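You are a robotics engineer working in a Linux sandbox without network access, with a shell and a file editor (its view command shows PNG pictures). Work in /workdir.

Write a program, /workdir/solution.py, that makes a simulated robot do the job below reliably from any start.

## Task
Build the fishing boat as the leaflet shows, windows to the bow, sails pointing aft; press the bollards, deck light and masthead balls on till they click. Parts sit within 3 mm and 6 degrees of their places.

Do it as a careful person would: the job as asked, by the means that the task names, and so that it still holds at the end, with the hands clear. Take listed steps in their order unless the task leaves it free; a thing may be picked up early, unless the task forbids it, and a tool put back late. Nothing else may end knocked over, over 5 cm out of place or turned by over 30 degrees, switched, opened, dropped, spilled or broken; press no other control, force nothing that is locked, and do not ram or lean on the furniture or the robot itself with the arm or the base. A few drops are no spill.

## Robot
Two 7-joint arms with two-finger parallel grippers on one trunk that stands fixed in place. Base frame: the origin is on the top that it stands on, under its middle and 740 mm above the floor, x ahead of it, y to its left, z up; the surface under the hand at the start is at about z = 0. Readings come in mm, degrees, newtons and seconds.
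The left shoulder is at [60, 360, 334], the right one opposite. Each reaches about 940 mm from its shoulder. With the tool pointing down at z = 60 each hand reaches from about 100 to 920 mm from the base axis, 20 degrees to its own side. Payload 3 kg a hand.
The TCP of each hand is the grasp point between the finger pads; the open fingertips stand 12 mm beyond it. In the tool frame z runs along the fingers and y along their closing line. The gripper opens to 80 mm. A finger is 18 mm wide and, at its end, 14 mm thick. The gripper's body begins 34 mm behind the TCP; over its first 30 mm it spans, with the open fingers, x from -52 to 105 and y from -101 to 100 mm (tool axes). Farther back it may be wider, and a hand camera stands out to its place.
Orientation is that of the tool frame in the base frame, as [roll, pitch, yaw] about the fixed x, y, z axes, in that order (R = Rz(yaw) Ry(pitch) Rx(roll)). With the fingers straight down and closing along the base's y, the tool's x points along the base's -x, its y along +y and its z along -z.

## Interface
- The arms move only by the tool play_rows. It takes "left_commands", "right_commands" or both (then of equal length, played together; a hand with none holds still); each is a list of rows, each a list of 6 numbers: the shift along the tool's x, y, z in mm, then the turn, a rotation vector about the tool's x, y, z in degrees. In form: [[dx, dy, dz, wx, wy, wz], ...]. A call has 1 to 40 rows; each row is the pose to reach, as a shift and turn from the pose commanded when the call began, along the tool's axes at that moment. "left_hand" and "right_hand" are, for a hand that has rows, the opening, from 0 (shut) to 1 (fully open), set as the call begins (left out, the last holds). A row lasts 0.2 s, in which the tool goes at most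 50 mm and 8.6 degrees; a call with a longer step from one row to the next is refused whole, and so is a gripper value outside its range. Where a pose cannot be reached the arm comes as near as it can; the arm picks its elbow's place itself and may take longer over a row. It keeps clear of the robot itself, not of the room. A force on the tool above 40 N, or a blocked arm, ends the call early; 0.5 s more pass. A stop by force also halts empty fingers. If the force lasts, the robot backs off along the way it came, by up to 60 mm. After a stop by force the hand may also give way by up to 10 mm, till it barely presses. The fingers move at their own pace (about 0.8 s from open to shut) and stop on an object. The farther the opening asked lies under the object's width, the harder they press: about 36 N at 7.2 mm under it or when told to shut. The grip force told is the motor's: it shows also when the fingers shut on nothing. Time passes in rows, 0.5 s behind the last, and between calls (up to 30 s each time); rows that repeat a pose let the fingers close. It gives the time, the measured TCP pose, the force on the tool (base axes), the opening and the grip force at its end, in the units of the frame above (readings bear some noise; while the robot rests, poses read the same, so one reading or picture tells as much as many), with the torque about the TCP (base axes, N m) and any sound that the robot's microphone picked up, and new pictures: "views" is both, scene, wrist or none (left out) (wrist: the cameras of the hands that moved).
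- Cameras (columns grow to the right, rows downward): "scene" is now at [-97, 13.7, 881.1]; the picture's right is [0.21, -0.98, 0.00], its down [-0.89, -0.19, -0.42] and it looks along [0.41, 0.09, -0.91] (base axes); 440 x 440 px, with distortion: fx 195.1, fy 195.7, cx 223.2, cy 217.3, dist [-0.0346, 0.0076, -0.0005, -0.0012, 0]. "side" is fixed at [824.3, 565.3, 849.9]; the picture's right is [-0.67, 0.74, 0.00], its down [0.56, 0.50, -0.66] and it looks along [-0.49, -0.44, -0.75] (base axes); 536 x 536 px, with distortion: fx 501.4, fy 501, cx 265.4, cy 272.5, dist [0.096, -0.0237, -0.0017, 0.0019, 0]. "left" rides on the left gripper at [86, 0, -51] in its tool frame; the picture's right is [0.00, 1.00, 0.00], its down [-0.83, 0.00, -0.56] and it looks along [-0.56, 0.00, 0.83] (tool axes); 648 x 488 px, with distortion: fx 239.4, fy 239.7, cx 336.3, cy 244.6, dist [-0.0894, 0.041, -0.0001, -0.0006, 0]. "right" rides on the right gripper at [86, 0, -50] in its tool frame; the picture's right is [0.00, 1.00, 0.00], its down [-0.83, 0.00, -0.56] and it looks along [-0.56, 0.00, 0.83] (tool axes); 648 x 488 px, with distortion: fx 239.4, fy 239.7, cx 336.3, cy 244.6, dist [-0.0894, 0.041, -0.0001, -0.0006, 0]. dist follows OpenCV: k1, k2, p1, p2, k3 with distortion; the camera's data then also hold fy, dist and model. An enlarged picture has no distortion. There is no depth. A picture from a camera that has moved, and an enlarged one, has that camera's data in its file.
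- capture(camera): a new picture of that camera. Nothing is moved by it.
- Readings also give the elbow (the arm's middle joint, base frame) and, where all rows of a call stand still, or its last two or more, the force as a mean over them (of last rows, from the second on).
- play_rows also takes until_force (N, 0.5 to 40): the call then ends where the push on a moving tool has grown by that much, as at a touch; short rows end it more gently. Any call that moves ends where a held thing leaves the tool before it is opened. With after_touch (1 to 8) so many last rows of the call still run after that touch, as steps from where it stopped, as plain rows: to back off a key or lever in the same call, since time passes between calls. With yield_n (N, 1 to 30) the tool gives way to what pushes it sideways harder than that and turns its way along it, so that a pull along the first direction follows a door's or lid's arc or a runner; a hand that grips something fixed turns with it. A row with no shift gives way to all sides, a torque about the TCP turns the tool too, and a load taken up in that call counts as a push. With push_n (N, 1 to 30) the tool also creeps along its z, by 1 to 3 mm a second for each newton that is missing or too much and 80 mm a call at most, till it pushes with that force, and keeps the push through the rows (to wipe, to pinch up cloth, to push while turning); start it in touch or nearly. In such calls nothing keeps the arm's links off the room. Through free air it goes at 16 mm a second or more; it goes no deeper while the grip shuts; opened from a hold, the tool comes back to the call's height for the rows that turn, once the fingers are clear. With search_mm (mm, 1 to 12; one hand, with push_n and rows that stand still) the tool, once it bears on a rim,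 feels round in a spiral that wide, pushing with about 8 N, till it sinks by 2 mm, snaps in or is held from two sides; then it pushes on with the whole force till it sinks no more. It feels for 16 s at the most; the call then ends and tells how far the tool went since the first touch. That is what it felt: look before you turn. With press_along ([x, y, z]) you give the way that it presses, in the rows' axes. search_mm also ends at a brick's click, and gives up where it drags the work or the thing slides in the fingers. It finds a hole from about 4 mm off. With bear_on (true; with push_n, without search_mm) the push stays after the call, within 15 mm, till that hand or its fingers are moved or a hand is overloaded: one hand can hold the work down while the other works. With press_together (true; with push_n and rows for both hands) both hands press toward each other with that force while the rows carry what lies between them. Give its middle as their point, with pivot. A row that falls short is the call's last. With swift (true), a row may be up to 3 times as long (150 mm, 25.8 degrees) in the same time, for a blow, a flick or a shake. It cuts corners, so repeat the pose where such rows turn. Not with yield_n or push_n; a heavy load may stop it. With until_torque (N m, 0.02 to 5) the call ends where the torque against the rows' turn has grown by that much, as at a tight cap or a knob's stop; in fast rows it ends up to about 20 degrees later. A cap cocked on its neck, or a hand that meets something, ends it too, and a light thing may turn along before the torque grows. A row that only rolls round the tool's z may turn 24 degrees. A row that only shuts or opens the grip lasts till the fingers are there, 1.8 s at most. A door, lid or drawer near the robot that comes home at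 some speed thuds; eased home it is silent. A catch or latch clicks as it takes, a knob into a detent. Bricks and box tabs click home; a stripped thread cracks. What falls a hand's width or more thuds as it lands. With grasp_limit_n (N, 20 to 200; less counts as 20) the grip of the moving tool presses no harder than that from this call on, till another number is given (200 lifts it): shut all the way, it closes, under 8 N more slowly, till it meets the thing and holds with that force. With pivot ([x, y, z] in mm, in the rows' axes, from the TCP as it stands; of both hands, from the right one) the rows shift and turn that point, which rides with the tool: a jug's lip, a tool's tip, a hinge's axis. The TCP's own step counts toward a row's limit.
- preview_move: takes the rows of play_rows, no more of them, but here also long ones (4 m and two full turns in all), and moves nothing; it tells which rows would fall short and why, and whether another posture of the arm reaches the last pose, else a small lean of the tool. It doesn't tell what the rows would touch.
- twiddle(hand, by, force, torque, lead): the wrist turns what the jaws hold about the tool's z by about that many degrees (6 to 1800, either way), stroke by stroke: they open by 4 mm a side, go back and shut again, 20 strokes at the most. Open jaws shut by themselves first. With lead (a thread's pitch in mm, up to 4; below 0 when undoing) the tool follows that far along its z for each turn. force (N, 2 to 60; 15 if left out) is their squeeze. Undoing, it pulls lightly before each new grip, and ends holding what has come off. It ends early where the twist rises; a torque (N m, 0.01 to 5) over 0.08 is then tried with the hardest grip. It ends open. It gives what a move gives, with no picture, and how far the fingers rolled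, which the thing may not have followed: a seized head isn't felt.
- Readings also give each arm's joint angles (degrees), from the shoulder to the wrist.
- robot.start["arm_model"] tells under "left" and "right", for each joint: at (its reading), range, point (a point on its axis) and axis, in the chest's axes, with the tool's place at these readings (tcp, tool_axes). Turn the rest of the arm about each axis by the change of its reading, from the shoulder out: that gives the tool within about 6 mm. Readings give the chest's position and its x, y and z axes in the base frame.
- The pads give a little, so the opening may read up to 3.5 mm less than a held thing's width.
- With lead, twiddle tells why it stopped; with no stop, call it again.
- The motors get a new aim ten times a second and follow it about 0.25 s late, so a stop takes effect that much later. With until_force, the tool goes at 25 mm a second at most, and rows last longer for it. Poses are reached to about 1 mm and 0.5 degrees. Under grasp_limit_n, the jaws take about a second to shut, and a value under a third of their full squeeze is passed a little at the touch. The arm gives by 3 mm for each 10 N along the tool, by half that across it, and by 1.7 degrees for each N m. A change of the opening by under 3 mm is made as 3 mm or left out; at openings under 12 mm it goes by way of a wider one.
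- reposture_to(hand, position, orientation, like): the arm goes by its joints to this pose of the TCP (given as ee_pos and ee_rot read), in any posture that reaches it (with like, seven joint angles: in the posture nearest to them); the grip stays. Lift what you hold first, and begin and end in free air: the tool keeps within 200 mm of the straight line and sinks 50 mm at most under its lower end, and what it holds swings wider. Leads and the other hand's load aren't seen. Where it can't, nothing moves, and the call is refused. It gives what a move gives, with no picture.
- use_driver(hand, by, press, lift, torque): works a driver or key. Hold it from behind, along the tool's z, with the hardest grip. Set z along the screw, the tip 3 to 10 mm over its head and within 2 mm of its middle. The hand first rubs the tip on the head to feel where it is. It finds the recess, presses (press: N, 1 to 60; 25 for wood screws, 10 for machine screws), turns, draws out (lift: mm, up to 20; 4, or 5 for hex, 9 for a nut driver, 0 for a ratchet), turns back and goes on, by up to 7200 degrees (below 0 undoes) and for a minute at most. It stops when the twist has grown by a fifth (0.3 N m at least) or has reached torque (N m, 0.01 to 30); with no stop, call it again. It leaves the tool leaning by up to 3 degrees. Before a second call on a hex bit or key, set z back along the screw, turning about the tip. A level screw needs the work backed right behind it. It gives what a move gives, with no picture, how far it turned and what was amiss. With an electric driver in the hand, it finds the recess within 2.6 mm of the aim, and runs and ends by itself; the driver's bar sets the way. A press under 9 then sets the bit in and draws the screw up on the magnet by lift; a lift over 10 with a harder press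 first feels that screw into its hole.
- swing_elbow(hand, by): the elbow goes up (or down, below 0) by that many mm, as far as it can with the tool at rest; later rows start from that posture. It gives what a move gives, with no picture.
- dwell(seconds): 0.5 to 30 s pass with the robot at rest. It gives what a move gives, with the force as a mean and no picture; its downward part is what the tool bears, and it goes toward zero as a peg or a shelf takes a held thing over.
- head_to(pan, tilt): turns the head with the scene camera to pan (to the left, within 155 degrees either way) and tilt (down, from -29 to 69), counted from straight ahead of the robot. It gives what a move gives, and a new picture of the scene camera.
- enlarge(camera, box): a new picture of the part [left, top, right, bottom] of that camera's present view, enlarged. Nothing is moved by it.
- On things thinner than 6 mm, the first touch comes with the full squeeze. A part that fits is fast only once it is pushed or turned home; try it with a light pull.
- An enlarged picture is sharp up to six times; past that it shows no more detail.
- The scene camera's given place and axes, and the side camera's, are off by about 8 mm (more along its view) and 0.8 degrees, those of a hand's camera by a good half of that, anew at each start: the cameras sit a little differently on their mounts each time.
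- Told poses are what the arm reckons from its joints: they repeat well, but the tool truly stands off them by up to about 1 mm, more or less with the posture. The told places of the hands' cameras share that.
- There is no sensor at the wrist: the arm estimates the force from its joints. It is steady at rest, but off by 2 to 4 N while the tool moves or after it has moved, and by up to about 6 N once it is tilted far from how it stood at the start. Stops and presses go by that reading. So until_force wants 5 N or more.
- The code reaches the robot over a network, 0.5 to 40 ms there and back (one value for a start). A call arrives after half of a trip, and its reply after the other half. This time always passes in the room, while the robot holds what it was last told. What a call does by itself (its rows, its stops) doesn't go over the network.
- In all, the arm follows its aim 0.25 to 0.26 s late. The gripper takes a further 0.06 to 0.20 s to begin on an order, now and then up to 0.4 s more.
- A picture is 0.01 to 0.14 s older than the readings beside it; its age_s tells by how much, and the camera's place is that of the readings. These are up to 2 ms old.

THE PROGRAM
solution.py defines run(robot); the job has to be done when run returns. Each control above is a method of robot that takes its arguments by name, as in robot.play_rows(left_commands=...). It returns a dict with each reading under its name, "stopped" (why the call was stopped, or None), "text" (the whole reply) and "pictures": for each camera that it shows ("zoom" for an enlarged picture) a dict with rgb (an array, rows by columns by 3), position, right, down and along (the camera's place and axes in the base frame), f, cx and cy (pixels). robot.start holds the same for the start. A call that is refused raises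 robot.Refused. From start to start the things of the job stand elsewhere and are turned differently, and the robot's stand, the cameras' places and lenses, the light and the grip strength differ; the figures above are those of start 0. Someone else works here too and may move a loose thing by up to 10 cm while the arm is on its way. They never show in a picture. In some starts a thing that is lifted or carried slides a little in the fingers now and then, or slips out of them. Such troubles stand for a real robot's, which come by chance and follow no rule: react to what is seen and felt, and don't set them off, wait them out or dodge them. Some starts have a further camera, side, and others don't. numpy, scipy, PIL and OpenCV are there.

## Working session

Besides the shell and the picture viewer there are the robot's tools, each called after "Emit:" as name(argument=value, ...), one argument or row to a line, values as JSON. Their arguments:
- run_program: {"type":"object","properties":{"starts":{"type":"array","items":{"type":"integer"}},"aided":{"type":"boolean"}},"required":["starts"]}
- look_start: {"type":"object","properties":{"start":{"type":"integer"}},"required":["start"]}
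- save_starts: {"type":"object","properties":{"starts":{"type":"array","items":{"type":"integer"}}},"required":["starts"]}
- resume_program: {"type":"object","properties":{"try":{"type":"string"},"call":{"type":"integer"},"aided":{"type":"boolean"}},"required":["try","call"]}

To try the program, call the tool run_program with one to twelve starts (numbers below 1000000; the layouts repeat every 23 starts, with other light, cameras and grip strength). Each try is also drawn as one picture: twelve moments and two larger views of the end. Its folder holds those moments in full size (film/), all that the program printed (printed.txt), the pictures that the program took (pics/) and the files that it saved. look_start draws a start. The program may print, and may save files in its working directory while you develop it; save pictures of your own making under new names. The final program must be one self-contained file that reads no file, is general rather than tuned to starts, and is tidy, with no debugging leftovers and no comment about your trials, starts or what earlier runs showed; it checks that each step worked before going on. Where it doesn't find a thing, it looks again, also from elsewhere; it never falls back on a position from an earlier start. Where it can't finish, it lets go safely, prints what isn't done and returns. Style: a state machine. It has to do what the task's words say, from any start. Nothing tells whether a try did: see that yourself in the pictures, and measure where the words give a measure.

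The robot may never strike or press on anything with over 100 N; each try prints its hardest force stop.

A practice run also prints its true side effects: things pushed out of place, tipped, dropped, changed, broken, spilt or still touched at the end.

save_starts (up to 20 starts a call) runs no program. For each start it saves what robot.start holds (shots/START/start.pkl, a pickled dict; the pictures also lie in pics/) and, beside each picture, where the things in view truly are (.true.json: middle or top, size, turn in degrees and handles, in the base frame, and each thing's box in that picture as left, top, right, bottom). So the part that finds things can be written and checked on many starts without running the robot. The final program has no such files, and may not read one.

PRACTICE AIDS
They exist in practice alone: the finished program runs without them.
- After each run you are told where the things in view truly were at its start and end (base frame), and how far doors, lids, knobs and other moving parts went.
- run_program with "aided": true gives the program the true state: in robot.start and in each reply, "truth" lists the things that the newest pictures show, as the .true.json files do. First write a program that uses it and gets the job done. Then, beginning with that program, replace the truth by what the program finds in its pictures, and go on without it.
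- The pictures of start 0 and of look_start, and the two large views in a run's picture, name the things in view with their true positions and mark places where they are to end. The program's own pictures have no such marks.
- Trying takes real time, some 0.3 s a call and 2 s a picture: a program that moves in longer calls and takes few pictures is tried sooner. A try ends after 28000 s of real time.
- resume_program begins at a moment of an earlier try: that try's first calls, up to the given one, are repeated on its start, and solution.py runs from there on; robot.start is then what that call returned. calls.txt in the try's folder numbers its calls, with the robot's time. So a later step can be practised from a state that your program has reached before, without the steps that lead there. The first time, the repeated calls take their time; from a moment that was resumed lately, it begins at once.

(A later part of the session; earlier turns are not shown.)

View /workdir/v/a.png

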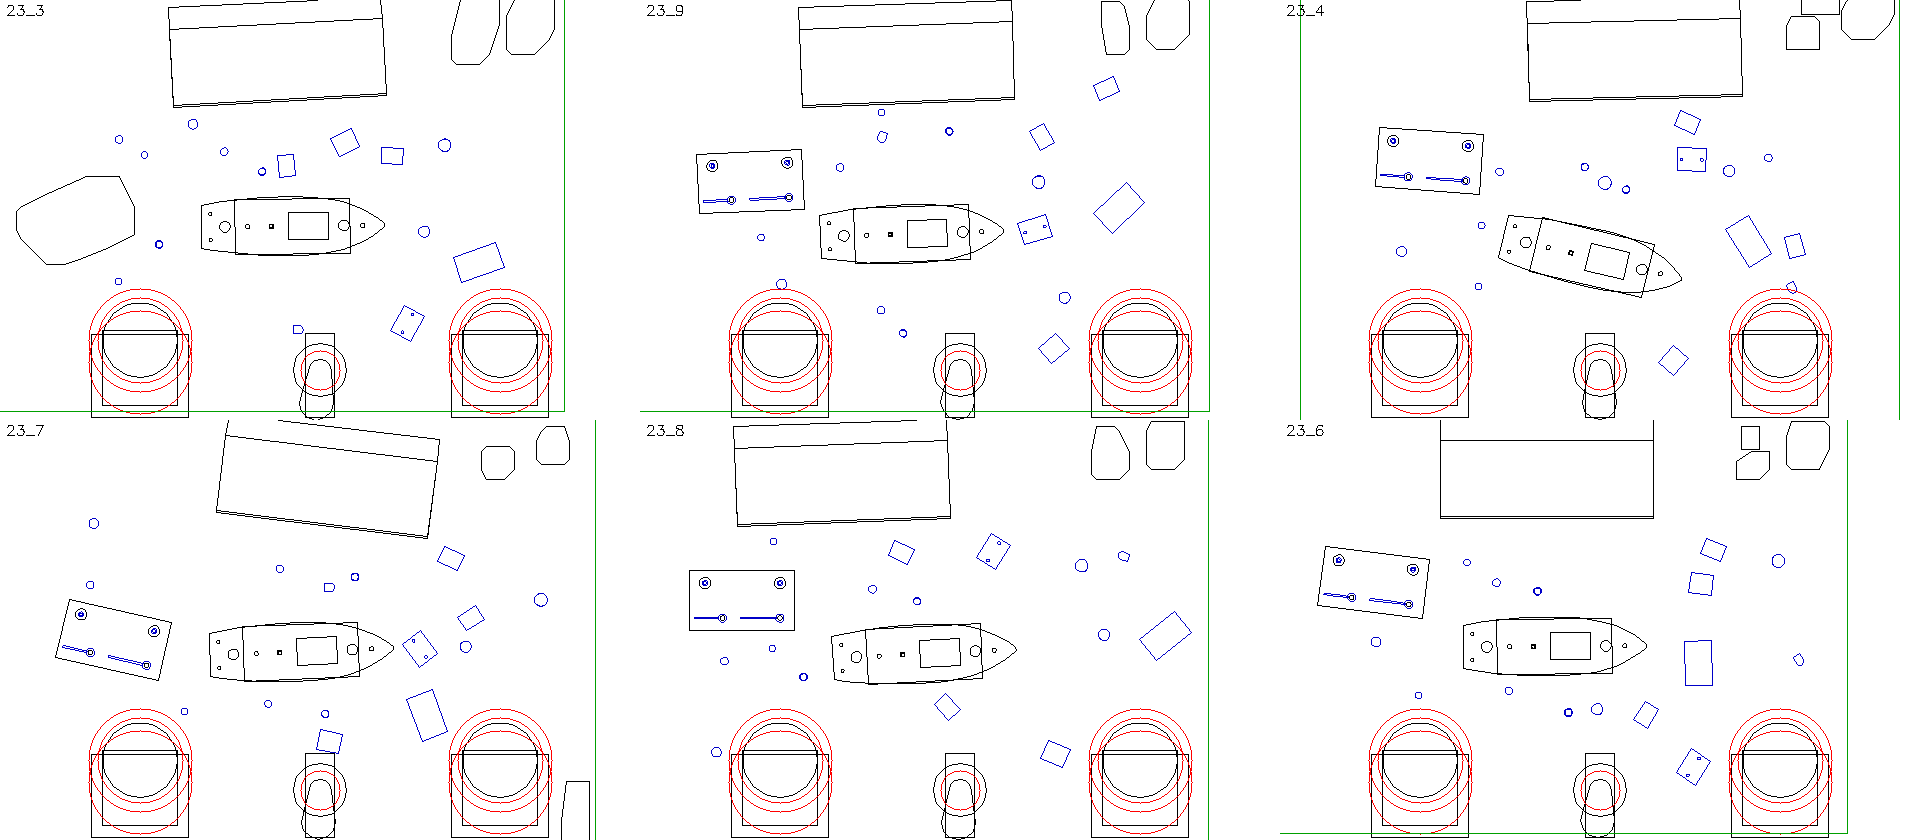

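```bash
cd /workdir; ls runs | tr '\n' ' '; echo; wc -l src/*.py; for s in 3 6 7 21; do ls runs/023_start$s | tr '\n' ' '; ls runs/023_start$s/pics | wc -l; done; cat dev/ev.py; cat dev/seg.sh
```

```text
003_start0 004_start0 005_start0 006_start0 007_start0 008_start0 009_start0 009_start10 009_start3 010_start0 010_start1 010_start10 010_start11 010_start2 010_start3 010_start4 010_start5 010_start6 010_start7 010_start8 010_start9 011_start13 011_start16 011_start19 012_start19 013_start0 013_start1 013_start9 014_start1 015_start1 016_start0 017_start11 018_start11 019_start11 020_start0 020_start1 020_start2 020_start9 021_start0 021_start1 021_start2 021_start4 021_start5 021_start9 022_start10 022_start11 022_start12 022_start2 022_start3 022_start4 022_start6 022_start7 022_start8 022_start9 023_start10 023_start12 023_start14 023_start21 023_start3 023_start4 023_start6 023_start7 023_start8 023_start9 024_start3 024_start4 024_start9 025_start9 
    91 src/a_geometry.py
   151 src/b_shapes.py
   245 src/c_vision.py
   166 src/d_kit.py
   172 src/e_arm.py
   245 src/f_world.py
   354 src/g_plan.py
   214 src/h_hand.py
    21 src/head.py
   474 src/i_scout.py
   495 src/j_builder.py
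  2628 total
calls.pkl calls.txt events.pkl film film.png log.txt pics printed.txt snaps.jsonl solution.py 318
calls.pkl calls.txt events.pkl film film.png log.txt pics printed.txt snaps.jsonl solution.py 332
calls.pkl calls.txt events.pkl film film.png log.txt pics printed.txt snaps.jsonl solution.py 642
calls.pkl calls.txt events.pkl film film.png log.txt pics printed.txt snaps.jsonl solution.py 534
# offline access to the looks of a run: looks(RUN) -> events; stage(e) -> (builder, hand, view) as at that look
import sys,io; A=sys.argv[1:]; sys.argv=['x']; exec(open('/workdir/dev/replay.py').read().split("if __name__")[0])
LOG=io.StringIO()
class R: n=0
REC=R
calls_of=functools.cache(calls_of)
def runs(*specs): return [f'{int(d.split("/")[-1][:3])}_{d.split("start")[-1]}' for s in specs for d in sorted(glob.glob(f'/workdir/runs/{int(s.split("_")[0]):03d}_start{(s+"_*").split("_")[1]}'))]
@functools.cache
def looks(run):
    f=open(rundir(run)+'/events.pkl','rb'); out=[]
    while True:
        try: out.append(dict(pickle.load(f),run=run))
        except EOFError: return out
def at(run,call): return next(e for e in looks(run) if e['call']==call)
@functools.cache
def builder(run):
    F=Fake(run); F.by={c[0]:c for c in F.c}; b=Builder(F); b.fake=F; return b
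class One:
    Refused=Exception
    def __init__(s,r): s.r=r
    def __getattr__(s,n): return lambda **k:s.r
def stage(e):
    b=builder(e['run']); W=b.world; by=restore(W,e); b.by=by
    for h in b.hands.values():
        d=e['hands'][h.name]; h.correction,h.mount,h.green=(np.array(d[k]) for k in('correction','mount','green'))
        h.load=by.get(d['load']); h.grip=None if d['grip'] is None else np.array(d['grip']); W.postures[h.arm]=np.array(d['q']); W.openings[h.arm]=e['open'][h.name]
    b.todo=[s for s in STEPS if s.name not in e['done']]; b.scout.tumbled={s.kind for s in STEPS if s.name in e['tumbled']}
    h=next(h for h in b.hands.values() if h.name==e['by']); r=with_pics(e['run'],e['call'],b.fake.by[e['call']][3])
    h.robot=One(r); h.pose=np.eye(4)
    v=_look(h,*(() if h.name in r['pictures'] else (np.array([0.,0,200]),50))).balance(e['green']); v.call=e['call']
    return b,h,v
def truth_at(run,call):
    c=[c for c in calls_of(run) if c[0]<=call and isinstance(c[3],dict) and c[3].get('truth')]; return c[-1][3]['truth']
def crop(v,shape,poses,S=300,label='',grow=.62):
    px=v.project(carry(poses[0],shape.corners)); c=(px.min(0)+px.max(0))/2; r=np.ptp(px,axis=0).max()*grow; sc=min(S/2/r,6)
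    im=draw(v,[(shape,p) for p in poses],sc)
    im=cv2.getRectSubPix(im,(S,S),tuple((c*sc).tolist())); cv2.putText(im,label,(3,14),0,.45,(255,255,0),1); return im
def sheet(ims,cols,path='/workdir/v/a.png'):
    ims=list(ims)
    while len(ims)%cols: ims.append(0*ims[0])
    cv2.imwrite(path,np.vstack([np.hstack(ims[i:i+cols]) for i in range(0,len(ims),cols)]))
#!/bin/bash
# seg.sh RUN_START from to : compact log lines between two call numbers
d=$(ls -d /workdir/runs/$(printf %03d ${1%_*})_start${1#*_}); python3 - "$d/log.txt" $2 $3 "$4" <<'PY'
import sys,re
f,a,b,pat=sys.argv[1],int(sys.argv[2]),int(sys.argv[3]),sys.argv[4]
for l in open(f):
    m=re.match(r'\s*\[(\d+)\]',l)
    if m and a<=int(m[1])<=b and not re.search('examine|ringed|find:|track:|settle',l) and (not pat or re.search(pat,l)):
        l=re.sub(r'-?0\.0\b(?!\d)','0',l); l=re.sub(r'\s+',' ',l).replace('until_force','uf').replace('-0. ','0 ').replace(' 0. ',' 0 '); l=re.sub(r' \d+\.\ds ?$','',l)
        print(l.strip()[:175])
PY
```

```bash
cd /workdir; cat src/j_builder.py
```

```text
# ---------------------------------------------------------------- the job

MID_LOOK = 35.0         # an empty hand takes a second look this high over its grip
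LAST_LOOK = 3.0         # a held part gets a last look this high over its peg
TRIAL_PRESS, GENTLE_PRESS, FIRM_PRESS = 9.0, 15.0, 29.0     # N: on a rim, against rubbing, and to make a part click
# Where to feel for a peg, from its measured place: along the camera's view, where that is least sure, and across.
FEELERS = ((0, 0), (1.7, 0), (-1.7, 0), (0, 1.7), (0, -1.7), (3.4, 0), (-3.4, 0), (0, 0))
TOLERANCES = (2.5, 4.0)     # how proud (mm) and how turned (degrees) a fitted part may look
ATTEMPTS = 40           # how often one step may look round, plan or recover


class State(enum.Enum):
    LOOK_ROUND = enum.auto()
    CALIBRATE = enum.auto()
    SEARCH = enum.auto()
    PLAN = enum.auto()
    APPROACH = enum.auto()
    TAKE = enum.auto()
    CARRY = enum.auto()
    SET_ASIDE = enum.auto()
    SIGHT = enum.auto()
    AIM = enum.auto()
    SET_ON = enum.auto()
    PRESS = enum.auto()
    LIFT_OFF = enum.auto()
    LET_GO = enum.auto()
    PUSH_HOME = enum.auto()
    CHECK = enum.auto()
    RECOVER = enum.auto()
    GIVE_UP = enum.auto()
    FINISH = enum.auto()
    DONE = enum.auto()


class Builder:
    """The state machine. Each state is a method that returns the next state."""

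    def __init__(self, robot):
        self.world = World(robot.start)
        self.hands = {arm: Hand(robot, self.world, arm) for arm in self.world.arms}
        self.planner = Planner(self.world)
        self.scout = Scout(robot, self.world)
        self.scout.measure_table(self.scout.head_view(robot.start["pictures"]["scene"]), 250)
        self.uncalibrated = list(self.hands.values())
        self.todo = list(STEPS)
        self.cramped = None         # the parts to be set aside ahead of their turn, with the tries left for each
        self.attempts = 0           # at the present step
        self.feelers = []           # the offsets that are left to try for its peg
        self.unchecked = False      # its part has been let go on the boat
        self.pushes = 0             # how often the fingertips have pressed on it since
        self.trouble = None         # the latest thing that went wrong
        self.hints = []             # where lost parts may well be: (point, how far round it)
        self.overview = None        # the head's picture of the table
        self.transfer = None        # the plan for the part in work
        self.hand = None            # the hand that carries it out
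        self.views = []             # close views of the part before it is gripped
        self.seat = None            # where the part is to end, as last measured

    def run(self, state=State.LOOK_ROUND):
        while state is not State.DONE:
            if state in (State.LOOK_ROUND, State.PLAN, State.RECOVER):
                self.attempts += 1
                state = state if self.attempts <= ATTEMPTS else State.GIVE_UP
            try:
                state = getattr(self, state.name.lower())()
            except Trouble as trouble:
                self.trouble, state = trouble, State.RECOVER

    @property
    def step(self):
        return self.todo[0]

    @property
    def part(self):
        return self.transfer.part

    def can_rest(self, hand, rest):
        return hand.stands_at(rest) or self.world.arm_room(hand.arm, rest, hand.arm.spheres, [hand.load])[0] > -LEEWAY

    def park(self, hand, posture=None):
        for rest in self.planner.rests(hand.arm) if posture is None else [posture]:
            if self.can_rest(hand, rest):
                return hand.travel(rest)
        raise Blocked(f"no place to park the {hand.name} arm")

    def go(self, reach, idle):
        """Parks the other arm and travels to the reach, which is not tried again if that fails."""
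        hand, other = self.hands[reach.arm], self.hands[self.world.other(reach.arm)]
        try:
            if not self.can_rest(other, idle):
                self.park(hand)
            self.park(other, idle)
            hand.travel(reach.posture)
        except Blocked:
            self.world.refused[reach.arm].append(reach.posture)
            raise
        return hand

    def go_best(self, find_reach, hands=None):
        """Sends the hand with the cheapest reach there; returns that hand, or None if neither has a reach."""
        options = []
        for hand in hands or [hand for hand in self.hands.values() if not hand.load]:
            for idle in self.planner.idles(hand.arm):
                reach = find_reach(hand.arm, idle)
                if reach:
                    options.append((reach.cost + self.planner.parking(hand.arm, idle), reach, idle))
                    break
        return self.go(*min(options, key=lambda option: option[0])[1:]) if options else None

    def go_and_look(self, point, distance, hands=None, **how):
        return self.go_best(lambda arm, idle: self.planner.viewpoint(arm, point, distance, idle=idle, **how), hands)

    def look_round(self):
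        """With the arms out of the way, the head finds the hull, the rack and the leaflet."""
        for hand in self.hands.values():
            self.park(hand)
        self.overview = self.scout.head_zoom()
        if not self.scout.find_furniture(self.overview):
            raise Trouble("the hull, the rack or the leaflet is not to be seen")
        self.scout.measure_table(self.overview, 250)
        self.world.unknown = min(self.world.unknown, 110.0)
        return State.CALIBRATE if self.uncalibrated else State.SEARCH

    def calibrate(self):
        """One hand learns how its camera sits, from three views of the hull."""
        hand, hull = self.uncalibrated[0], self.world.hull.pose
        middle = carry(hull, DECK * UP)
        hull_views, finger_views = [], []
        for side in ((-1, 0), (0.4, -hand.arm.side), (0.4, hand.arm.side)):
            if self.go_and_look(middle, 240, [hand], slants=(20, 10), side=side, skip=[self.world.hull]):
                hull_views.append(self.scout.wide(hand))
                finger_views.append(hand.look(hand.pose[:3, 3], 62))
        hull = calibrate(hand, hull, hull_views, finger_views) if len(hull_views) > 1 else None
        if hull is None:
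            raise Trouble(f"the {hand.name} camera's pictures of the hull don't agree")
        if len(self.uncalibrated) == len(self.hands):
            self.scout.realign(self.overview, hull)
        self.uncalibrated.remove(hand)
        self.scout.scan(hand)
        if self.uncalibrated:
            return State.CALIBRATE
        self.scout.note_bare(self.overview)
        return State.SEARCH

    def search(self):
        """Looks at one more piece of the table, till every part has been found."""
        if all(part.pose is not None for part in self.world.parts.values()):
            if self.world.unknown:
                self.scout.map_clutter()
            self.hints = []
            return State.PLAN
        spots = [(point, 25.0) for point, radius in self.scout.spots(self.overview) if radius < 65 and not self.hints]
        target = self.scout.next_target([*self.hints, *spots, (self.world.hull.pose[:3, 3], 300.0)])
        if target is None:
            self.scout.start_over()
            self.attempts += ATTEMPTS // 4
            raise Trouble("a part is nowhere to be seen")
        hand = self.go_and_look(target, 350)
        if hand and not self.scout.scan(hand):
            return State.LOOK_ROUND
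        return State.SEARCH

    def miss(self, part, point, reach):
        """Notes that a part has to be looked for round a point."""
        part.local = part.parent = None
        self.hints.append((point, reach))
        self.scout.start_over()
        return State.SEARCH

    def next_transfer(self):
        """What brings the job on: saving a part from being boxed in, the step itself, or making the step possible."""
        planner, parts, bare = self.planner, self.world.parts, self.scout.cells[self.scout.bare]
        if self.cramped is None:
            self.cramped = {parts[step]: 4 for step in self.todo[1:] if planner.boxed_in(self.todo, step, bare)}
        for step in self.todo[1:]:
            transfer = self.cramped.get(parts[step]) and planner.staging(self.todo, step, bare)
            if transfer:
                self.cramped[parts[step]] -= 1
                return transfer
        part = parts[self.step]
        transfer = planner.transfer(part, planner.seats(self.step))
        for step in sorted(self.todo, key=lambda step: gap(parts[step].pose, part.pose)):
            if not transfer and not step.racked and gap(parts[step].pose, part.pose) < 150:
                transfer = planner.staging(self.todo, step, bare)
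        return transfer

    def plan(self):
        if not self.todo:
            return State.FINISH
        if self.hand and self.hand.load:
            self.transfer.place = None
            return State.CARRY
        if self.unchecked:
            return State.CHECK
        self.transfer = self.next_transfer()
        if not self.transfer:
            self.world.forget_refusals()
            self.attempts += ATTEMPTS // 4
            raise Trouble(f"no way to bring the {self.step.name} to its place")
        self.hand = self.hands[self.transfer.pick.arm]
        return State.APPROACH

    def approach(self):
        """Goes to where the part is expected, and makes sure that it still lies there."""
        hand, part, transfer, hold = self.hand, self.part, self.transfer, self.transfer.hold
        planned = transfer.pick.pose @ inverse(hold["stance"])
        self.go(transfer.pick, transfer.idle)
        hand.release(hold["opening"])
        if not self.scout.scan(hand):
            return State.LOOK_ROUND
        if part.pose is not None and gap(part.pose, planned) > 15:
            return State.SEARCH
        view = part.pose is not None and self.scout.find_again(hand, part)
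        if not view:
            return self.miss(part, planned[:3, 3], 100.0)
        found = aligned(part.kind, part.pose, planned)
        room = self.planner.hand_room((found @ hold["stance"])[None], APPROACH, hold["opening"], [part])[0]
        if gap(found, planned) > 6 or angle(found, planned) > 8 or room <= -LEEWAY:
            return State.SEARCH
        part.put(found, part.parent)
        self.views = [view]
        return State.TAKE

    def take(self):
        """Comes down round the part in two stages, measuring it at each, then grips and lifts it."""
        hand, part, hold = self.hand, self.part, self.transfer.hold
        pose, parent, top = part.pose, part.parent, hand.pose[2, 3]
        hand.dive()
        for height, pace in ((MID_LOOK, 12), (0.0, 5)):
            if not hand.glide(shifted(pose @ hold["stance"], height * UP), pace, until_force=10):
                self.world.refused[hand.arm].append(self.transfer.pick.posture)
                raise Blocked("the fingers didn't get round the part")
            self.views.append(self.scout.close_view(hand, part))
            pose = self.scout.triangulate(self.views, part, pose)
            if pose is None:
                raise Trouble("the part is not where it was")
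        if not hand.grasp(part, pose, hold):
            hand.release(hold["opening"])
            raise Trouble("the grip missed the part")
        if not hand.withdraw(**({"until_force": 14} if parent else {})):
            hand.way_out = top
            hand.glide(pose @ hand.grip, 5, until_force=10)
            hand.let_go(hold["opening"], pose, parent)
            raise Blocked("the part didn't come free")
        return State.CARRY

    def replan_place(self, choices):
        """Finds a new way to put the part down, as it now sits in the fingers."""
        transfer = self.transfer
        transfer.hold["grip"] = self.hand.grip
        idles = [transfer.idle, *self.planner.idles(self.hand.arm)]
        for targets in choices:
            for drop, idle in itertools.product((0, 2, 4, 8, 12) if targets.aside else (0, 2, 4), idles):
                place = self.planner.placing(self.hand.arm, self.part, transfer.hold, targets.raised(drop), idle)
                if place:
                    transfer.targets, transfer.place, transfer.idle = targets.raised(drop), place, idle
                    return
        self.world.forget_refusals()
        raise Trouble("no way to put the part down")

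    def free_spots(self):
        return self.planner.free_spots(self.part, self.scout.cells[self.scout.bare])

    def carry(self):
        """Brings the held part over its target, and looks how it sits in the fingers."""
        transfer = self.transfer
        if transfer.place is None:
            self.replan_place([self.planner.seats(self.step), self.free_spots()][transfer.targets.aside:])
        self.go(transfer.place, transfer.idle)
        self.scout.measure_grip(self.hand)
        if self.has_slid():
            return State.PLAN
        self.feelers = list(FEELERS)
        return State.SET_ASIDE if transfer.targets.aside else State.SIGHT

    def has_slid(self):
        """Whether the part sits so differently in the fingers that the plan no longer holds."""
        transfer, grip, index = self.transfer, self.hand.grip, self.transfer.place.index
        room = self.planner.hand_room(transfer.targets.poses[[index]] @ grip, transfer.targets.heights[index],
                                      transfer.hold["width"] + RELEASE_PLAY, [self.part])[0]
        return room <= -LEEWAY or gap(transfer.hold["grip"], grip) > 6 or angle(transfer.hold["grip"], grip) > 7

    def set_aside(self):
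        """Lowers the part on to the table, to take it anew from there."""
        hand, part, transfer = self.hand, self.part, self.transfer
        rest = transfer.targets.poses[transfer.place.index]
        hand.dive()
        hand.glide(shifted(rest, 7 * UP) @ hand.grip, 5, until_force=8)
        hand.glide(shifted(rest, -1 * UP) @ hand.grip, 1.5, until_force=6)
        if gap(part.pose, rest) > 6:
            raise Trouble("something lies where the part was to be set down")
        hand.let_go(transfer.hold["width"] + RELEASE_PLAY, rest)
        self.scout.tumbled.add(part.kind)
        self.cramped.pop(part, None)
        return State.PLAN

    def sight(self):
        """Measures the seat from above. A ball would hide its masthead, so the hand draws back from that."""
        hand, top = self.hand, self.hand.pose[2, 3]
        if self.step.kind is BALL:
            hand.glide(hand.pose @ frame(18 * CAMERA_MOUNT[:3, 1]), 10, until_force=10)
        wide = self.scout.wide(hand)
        if self.scout.track(wide, self.world.hull) is False:
            return State.LOOK_ROUND
        self.seat = self.scout.measure_seat(hand, self.step, wide)
        hand.way_out = top
        return State.AIM

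    def seated_tool(self, height):
        """The tool's pose with the held part that high over its seat."""
        return aligned(self.part.kind, self.seat, self.part.pose) @ frame(height * UP) @ self.hand.grip

    def height(self):
        """How high the held part is over its seat."""
        return (inverse(self.seat) @ self.part.pose)[2, 3]

    def last_height(self):
        """How high over its seat the held part is to be let go."""
        target = self.transfer.targets.poses[self.transfer.place.index]
        return max(target[2, 3] - self.seat[2, 3], 0) + 0.6

    def aim(self):
        """Brings the held part close over its peg, looking again at how it sits in the fingers."""
        hand, across = self.hand, self.hand.pose[:3, 1]
        feeler = np.dot(self.feelers.pop(0), [np.cross(across, UP), across])
        for _ in range(3):
            if not hand.glide(shifted(self.seated_tool(self.step.slide + LAST_LOOK), feeler), 8, until_force=14):
                self.world.refused[hand.arm].append(self.transfer.place.posture)
                raise Blocked(f"something is in the way over the {self.step.name}'s place")
            self.scout.measure_grip(hand)
            if self.has_slid():
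                hand.withdraw()
                return State.PLAN
            if gap(hand.pose, shifted(self.seated_tool(self.height()), feeler)) < 0.7:
                break
        hand.tare()
        return State.PRESS if self.step.kind.clicks else State.SET_ON

    def sink(self, height, pace):
        """Goes down along the peg till the held part is that high over its seat, or meets something."""
        self.hand.glide(shifted(self.hand.pose, (height - self.height()) * self.seat[:3, 2]), pace, until_force=7)

    def bear_down(self, force, travel):
        """Presses on the held part, and looks whether it has given way in the fingers instead."""
        self.hand.press(force, travel)
        if not self.hand.clicked:
            self.scout.measure_grip(self.hand, pressed=True)

    def lower(self, height, pace):
        """Brings the held part down to that height, pressing gently where it rubs; tells whether it got there."""
        for _ in range(4):
            self.sink(height, pace)
            stop = self.height()
            if stop > height + 1:
                self.bear_down(GENTLE_PRESS, min(stop - height, 5))
            if self.height() < height + 1 or self.height() > stop - 3:
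                break
        return self.height() < height + 2.5

    def set_on(self):
        """Slides the part down its peg, slowly at first."""
        end = self.last_height()
        if self.lower(max(self.step.slide - 4.5, end), 1.5) and (self.lower(end, 4) or self.height() < end + 10):
            return State.LET_GO
        return State.LIFT_OFF

    def press(self):
        """Presses the held part on: lightly till it is past the rim of its peg, and only then firmly."""
        self.sink(self.last_height() + 1, 1.5)
        for force, depth in ((TRIAL_PRESS if self.feelers else FIRM_PRESS, 2.5), (FIRM_PRESS, 4)):
            self.bear_down(force, self.height() + 1.2)
            if self.hand.clicked:
                break
            if self.height() > self.step.slide - depth:
                return State.LIFT_OFF
        return State.LET_GO

    def lift_off(self):
        """The part has met the rim of its peg: lifts it, to try a little to the side."""
        self.hand.withdraw()
        if not self.feelers:
            raise Trouble(f"the {self.step.name} doesn't go on")
        return State.SIGHT

    def let_go(self):
        seat = aligned(self.part.kind, self.seat, self.world.hull.pose)
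        self.unchecked, self.pushes = True, 0
        self.hand.let_go(self.transfer.hold["width"] + RELEASE_PLAY, seat, self.world.hull)
        return State.CHECK

    def push_home(self):
        """Presses the part on with the shut fingertips."""
        self.pushes += 1
        hand = self.go_best(lambda arm, idle: self.planner.prod(arm, self.part, idle))
        if hand:
            self.hand = hand
            hand.release(0)
            self.scout.track(self.scout.wide(hand), self.world.hull)
            hand.dive()
            hand.clicked = False
            way = carry(self.part.pose, (self.part.shape.high[2] + 5) * UP) - carry(hand.pose, FINGERTIP * UP)
            hand.glide(shifted(hand.pose, way), 5, until_force=7)
            hand.tare()
            hand.press(FIRM_PRESS if self.step.kind.clicks else GENTLE_PRESS, 15)
            hand.withdraw()
        return State.CHECK

    def faults(self, step):
        """How far a step's part stands proud of its seat, and by how much it is turned."""
        local = self.world.parts[step].local
        return local[2, 3] - step.seat[2], abs(wrap(yaw_of(local), step.kind.period)) if step.kind.period else 0

    def look_from_abeam(self, part, distance):
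        """Takes a free hand to where its camera sees a part on the boat from the side; returns the view, or None."""
        hull = self.world.hull.pose
        side = hull[:2, 1] * np.sign(part.local[1, 3].round(-1) or -hull[:2, 1] @ hull[:2, 3])
        hand = self.go_and_look(carry(part.pose, part.shape.middle), distance, slants=(40, 30, 50, 20), side=side,
                                skip=[part])
        if hand:
            self.scout.track(self.scout.wide(hand), self.world.hull)
            return self.scout.close_view(hand, part, 14)
        return None

    def inspect(self):
        """Measures the part on the boat, from a second side where one picture leaves doubt; tells whether it is there."""
        step, part = self.step, self.part
        views = [self.scout.close_view(self.hand, part, 14)]
        sighting = self.scout.measure_fitted(views, step)
        unsure = step.kind.windows and facing(views, step.kind, part.pose) < 0.3
        if unsure or not sighting.credible or np.greater(self.faults(step), TOLERANCES).any():
            view = self.look_from_abeam(part, 200)
            sighting = self.scout.measure_fitted([*views, view], step) if view else sighting
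        return sighting.cover > 0.3 and sighting.share > 0.3

    def check(self):
        """A part is in its place once it has clicked, or is seen there. Else it is pressed, taken anew or looked for."""
        step, part = self.step, self.part
        if not (step.kind.clicks and self.hand.clicked):
            if not self.inspect():
                self.unchecked = False
                return self.miss(part, part.pose[:3, 3], 150.0)
            proud, turned = np.greater(self.faults(step), TOLERANCES)
            if self.pushes < 2 and (proud or step.kind.clicks):
                return State.PUSH_HOME
            if turned or self.faults(step)[0] > 5:
                self.unchecked = False
                return State.PLAN
        part.local = frame(step.seat, yaw_of(part.local))
        self.todo.pop(0)
        self.unchecked, self.attempts = False, 0
        self.world.forget_refusals()
        return State.PLAN

    def free_hands(self):
        """Gets the hands into free air, noting a part that has slipped out."""
        if isinstance(self.trouble, Slipped) and self.trouble.hand.load:
            hand = self.trouble.hand
            self.scout.tumbled.add(hand.load.kind)
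            self.miss(hand.load, hand.pose[:3, 3], 80.0)
            hand.load = None
        for hand in self.hands.values():
            hand.withdraw()

    def recover(self):
        """Picks the job up from what is known."""
        self.free_hands()
        return State.LOOK_ROUND if self.uncalibrated else State.SEARCH

    def give_up(self):
        """Puts down what is held: on a free spot if it can, else on what lies under the hand."""
        hand = self.hand
        with contextlib.suppress(Trouble):
            self.free_hands()
            if hand and hand.load:
                self.replan_place([self.free_spots()])
                self.go(self.transfer.place, self.transfer.idle)
                self.set_aside()
        with contextlib.suppress(Trouble):
            if hand and hand.load:
                hand.dive()
                hand.glide(shifted(hand.pose, -hand.pose[2, 3] * UP), 12, until_force=8)
                hand.let_go(hand.opening + RELEASE_PLAY, hand.load.pose)
        print(f"Not done: {', '.join(step.name for step in self.todo)} ({self.trouble}).")
        return State.FINISH

    def finish(self):
        for hand in self.hands.values():
            with contextlib.suppress(Trouble):
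                self.park(hand)
        return State.DONE


def run(robot):
    Builder(robot).run()
```

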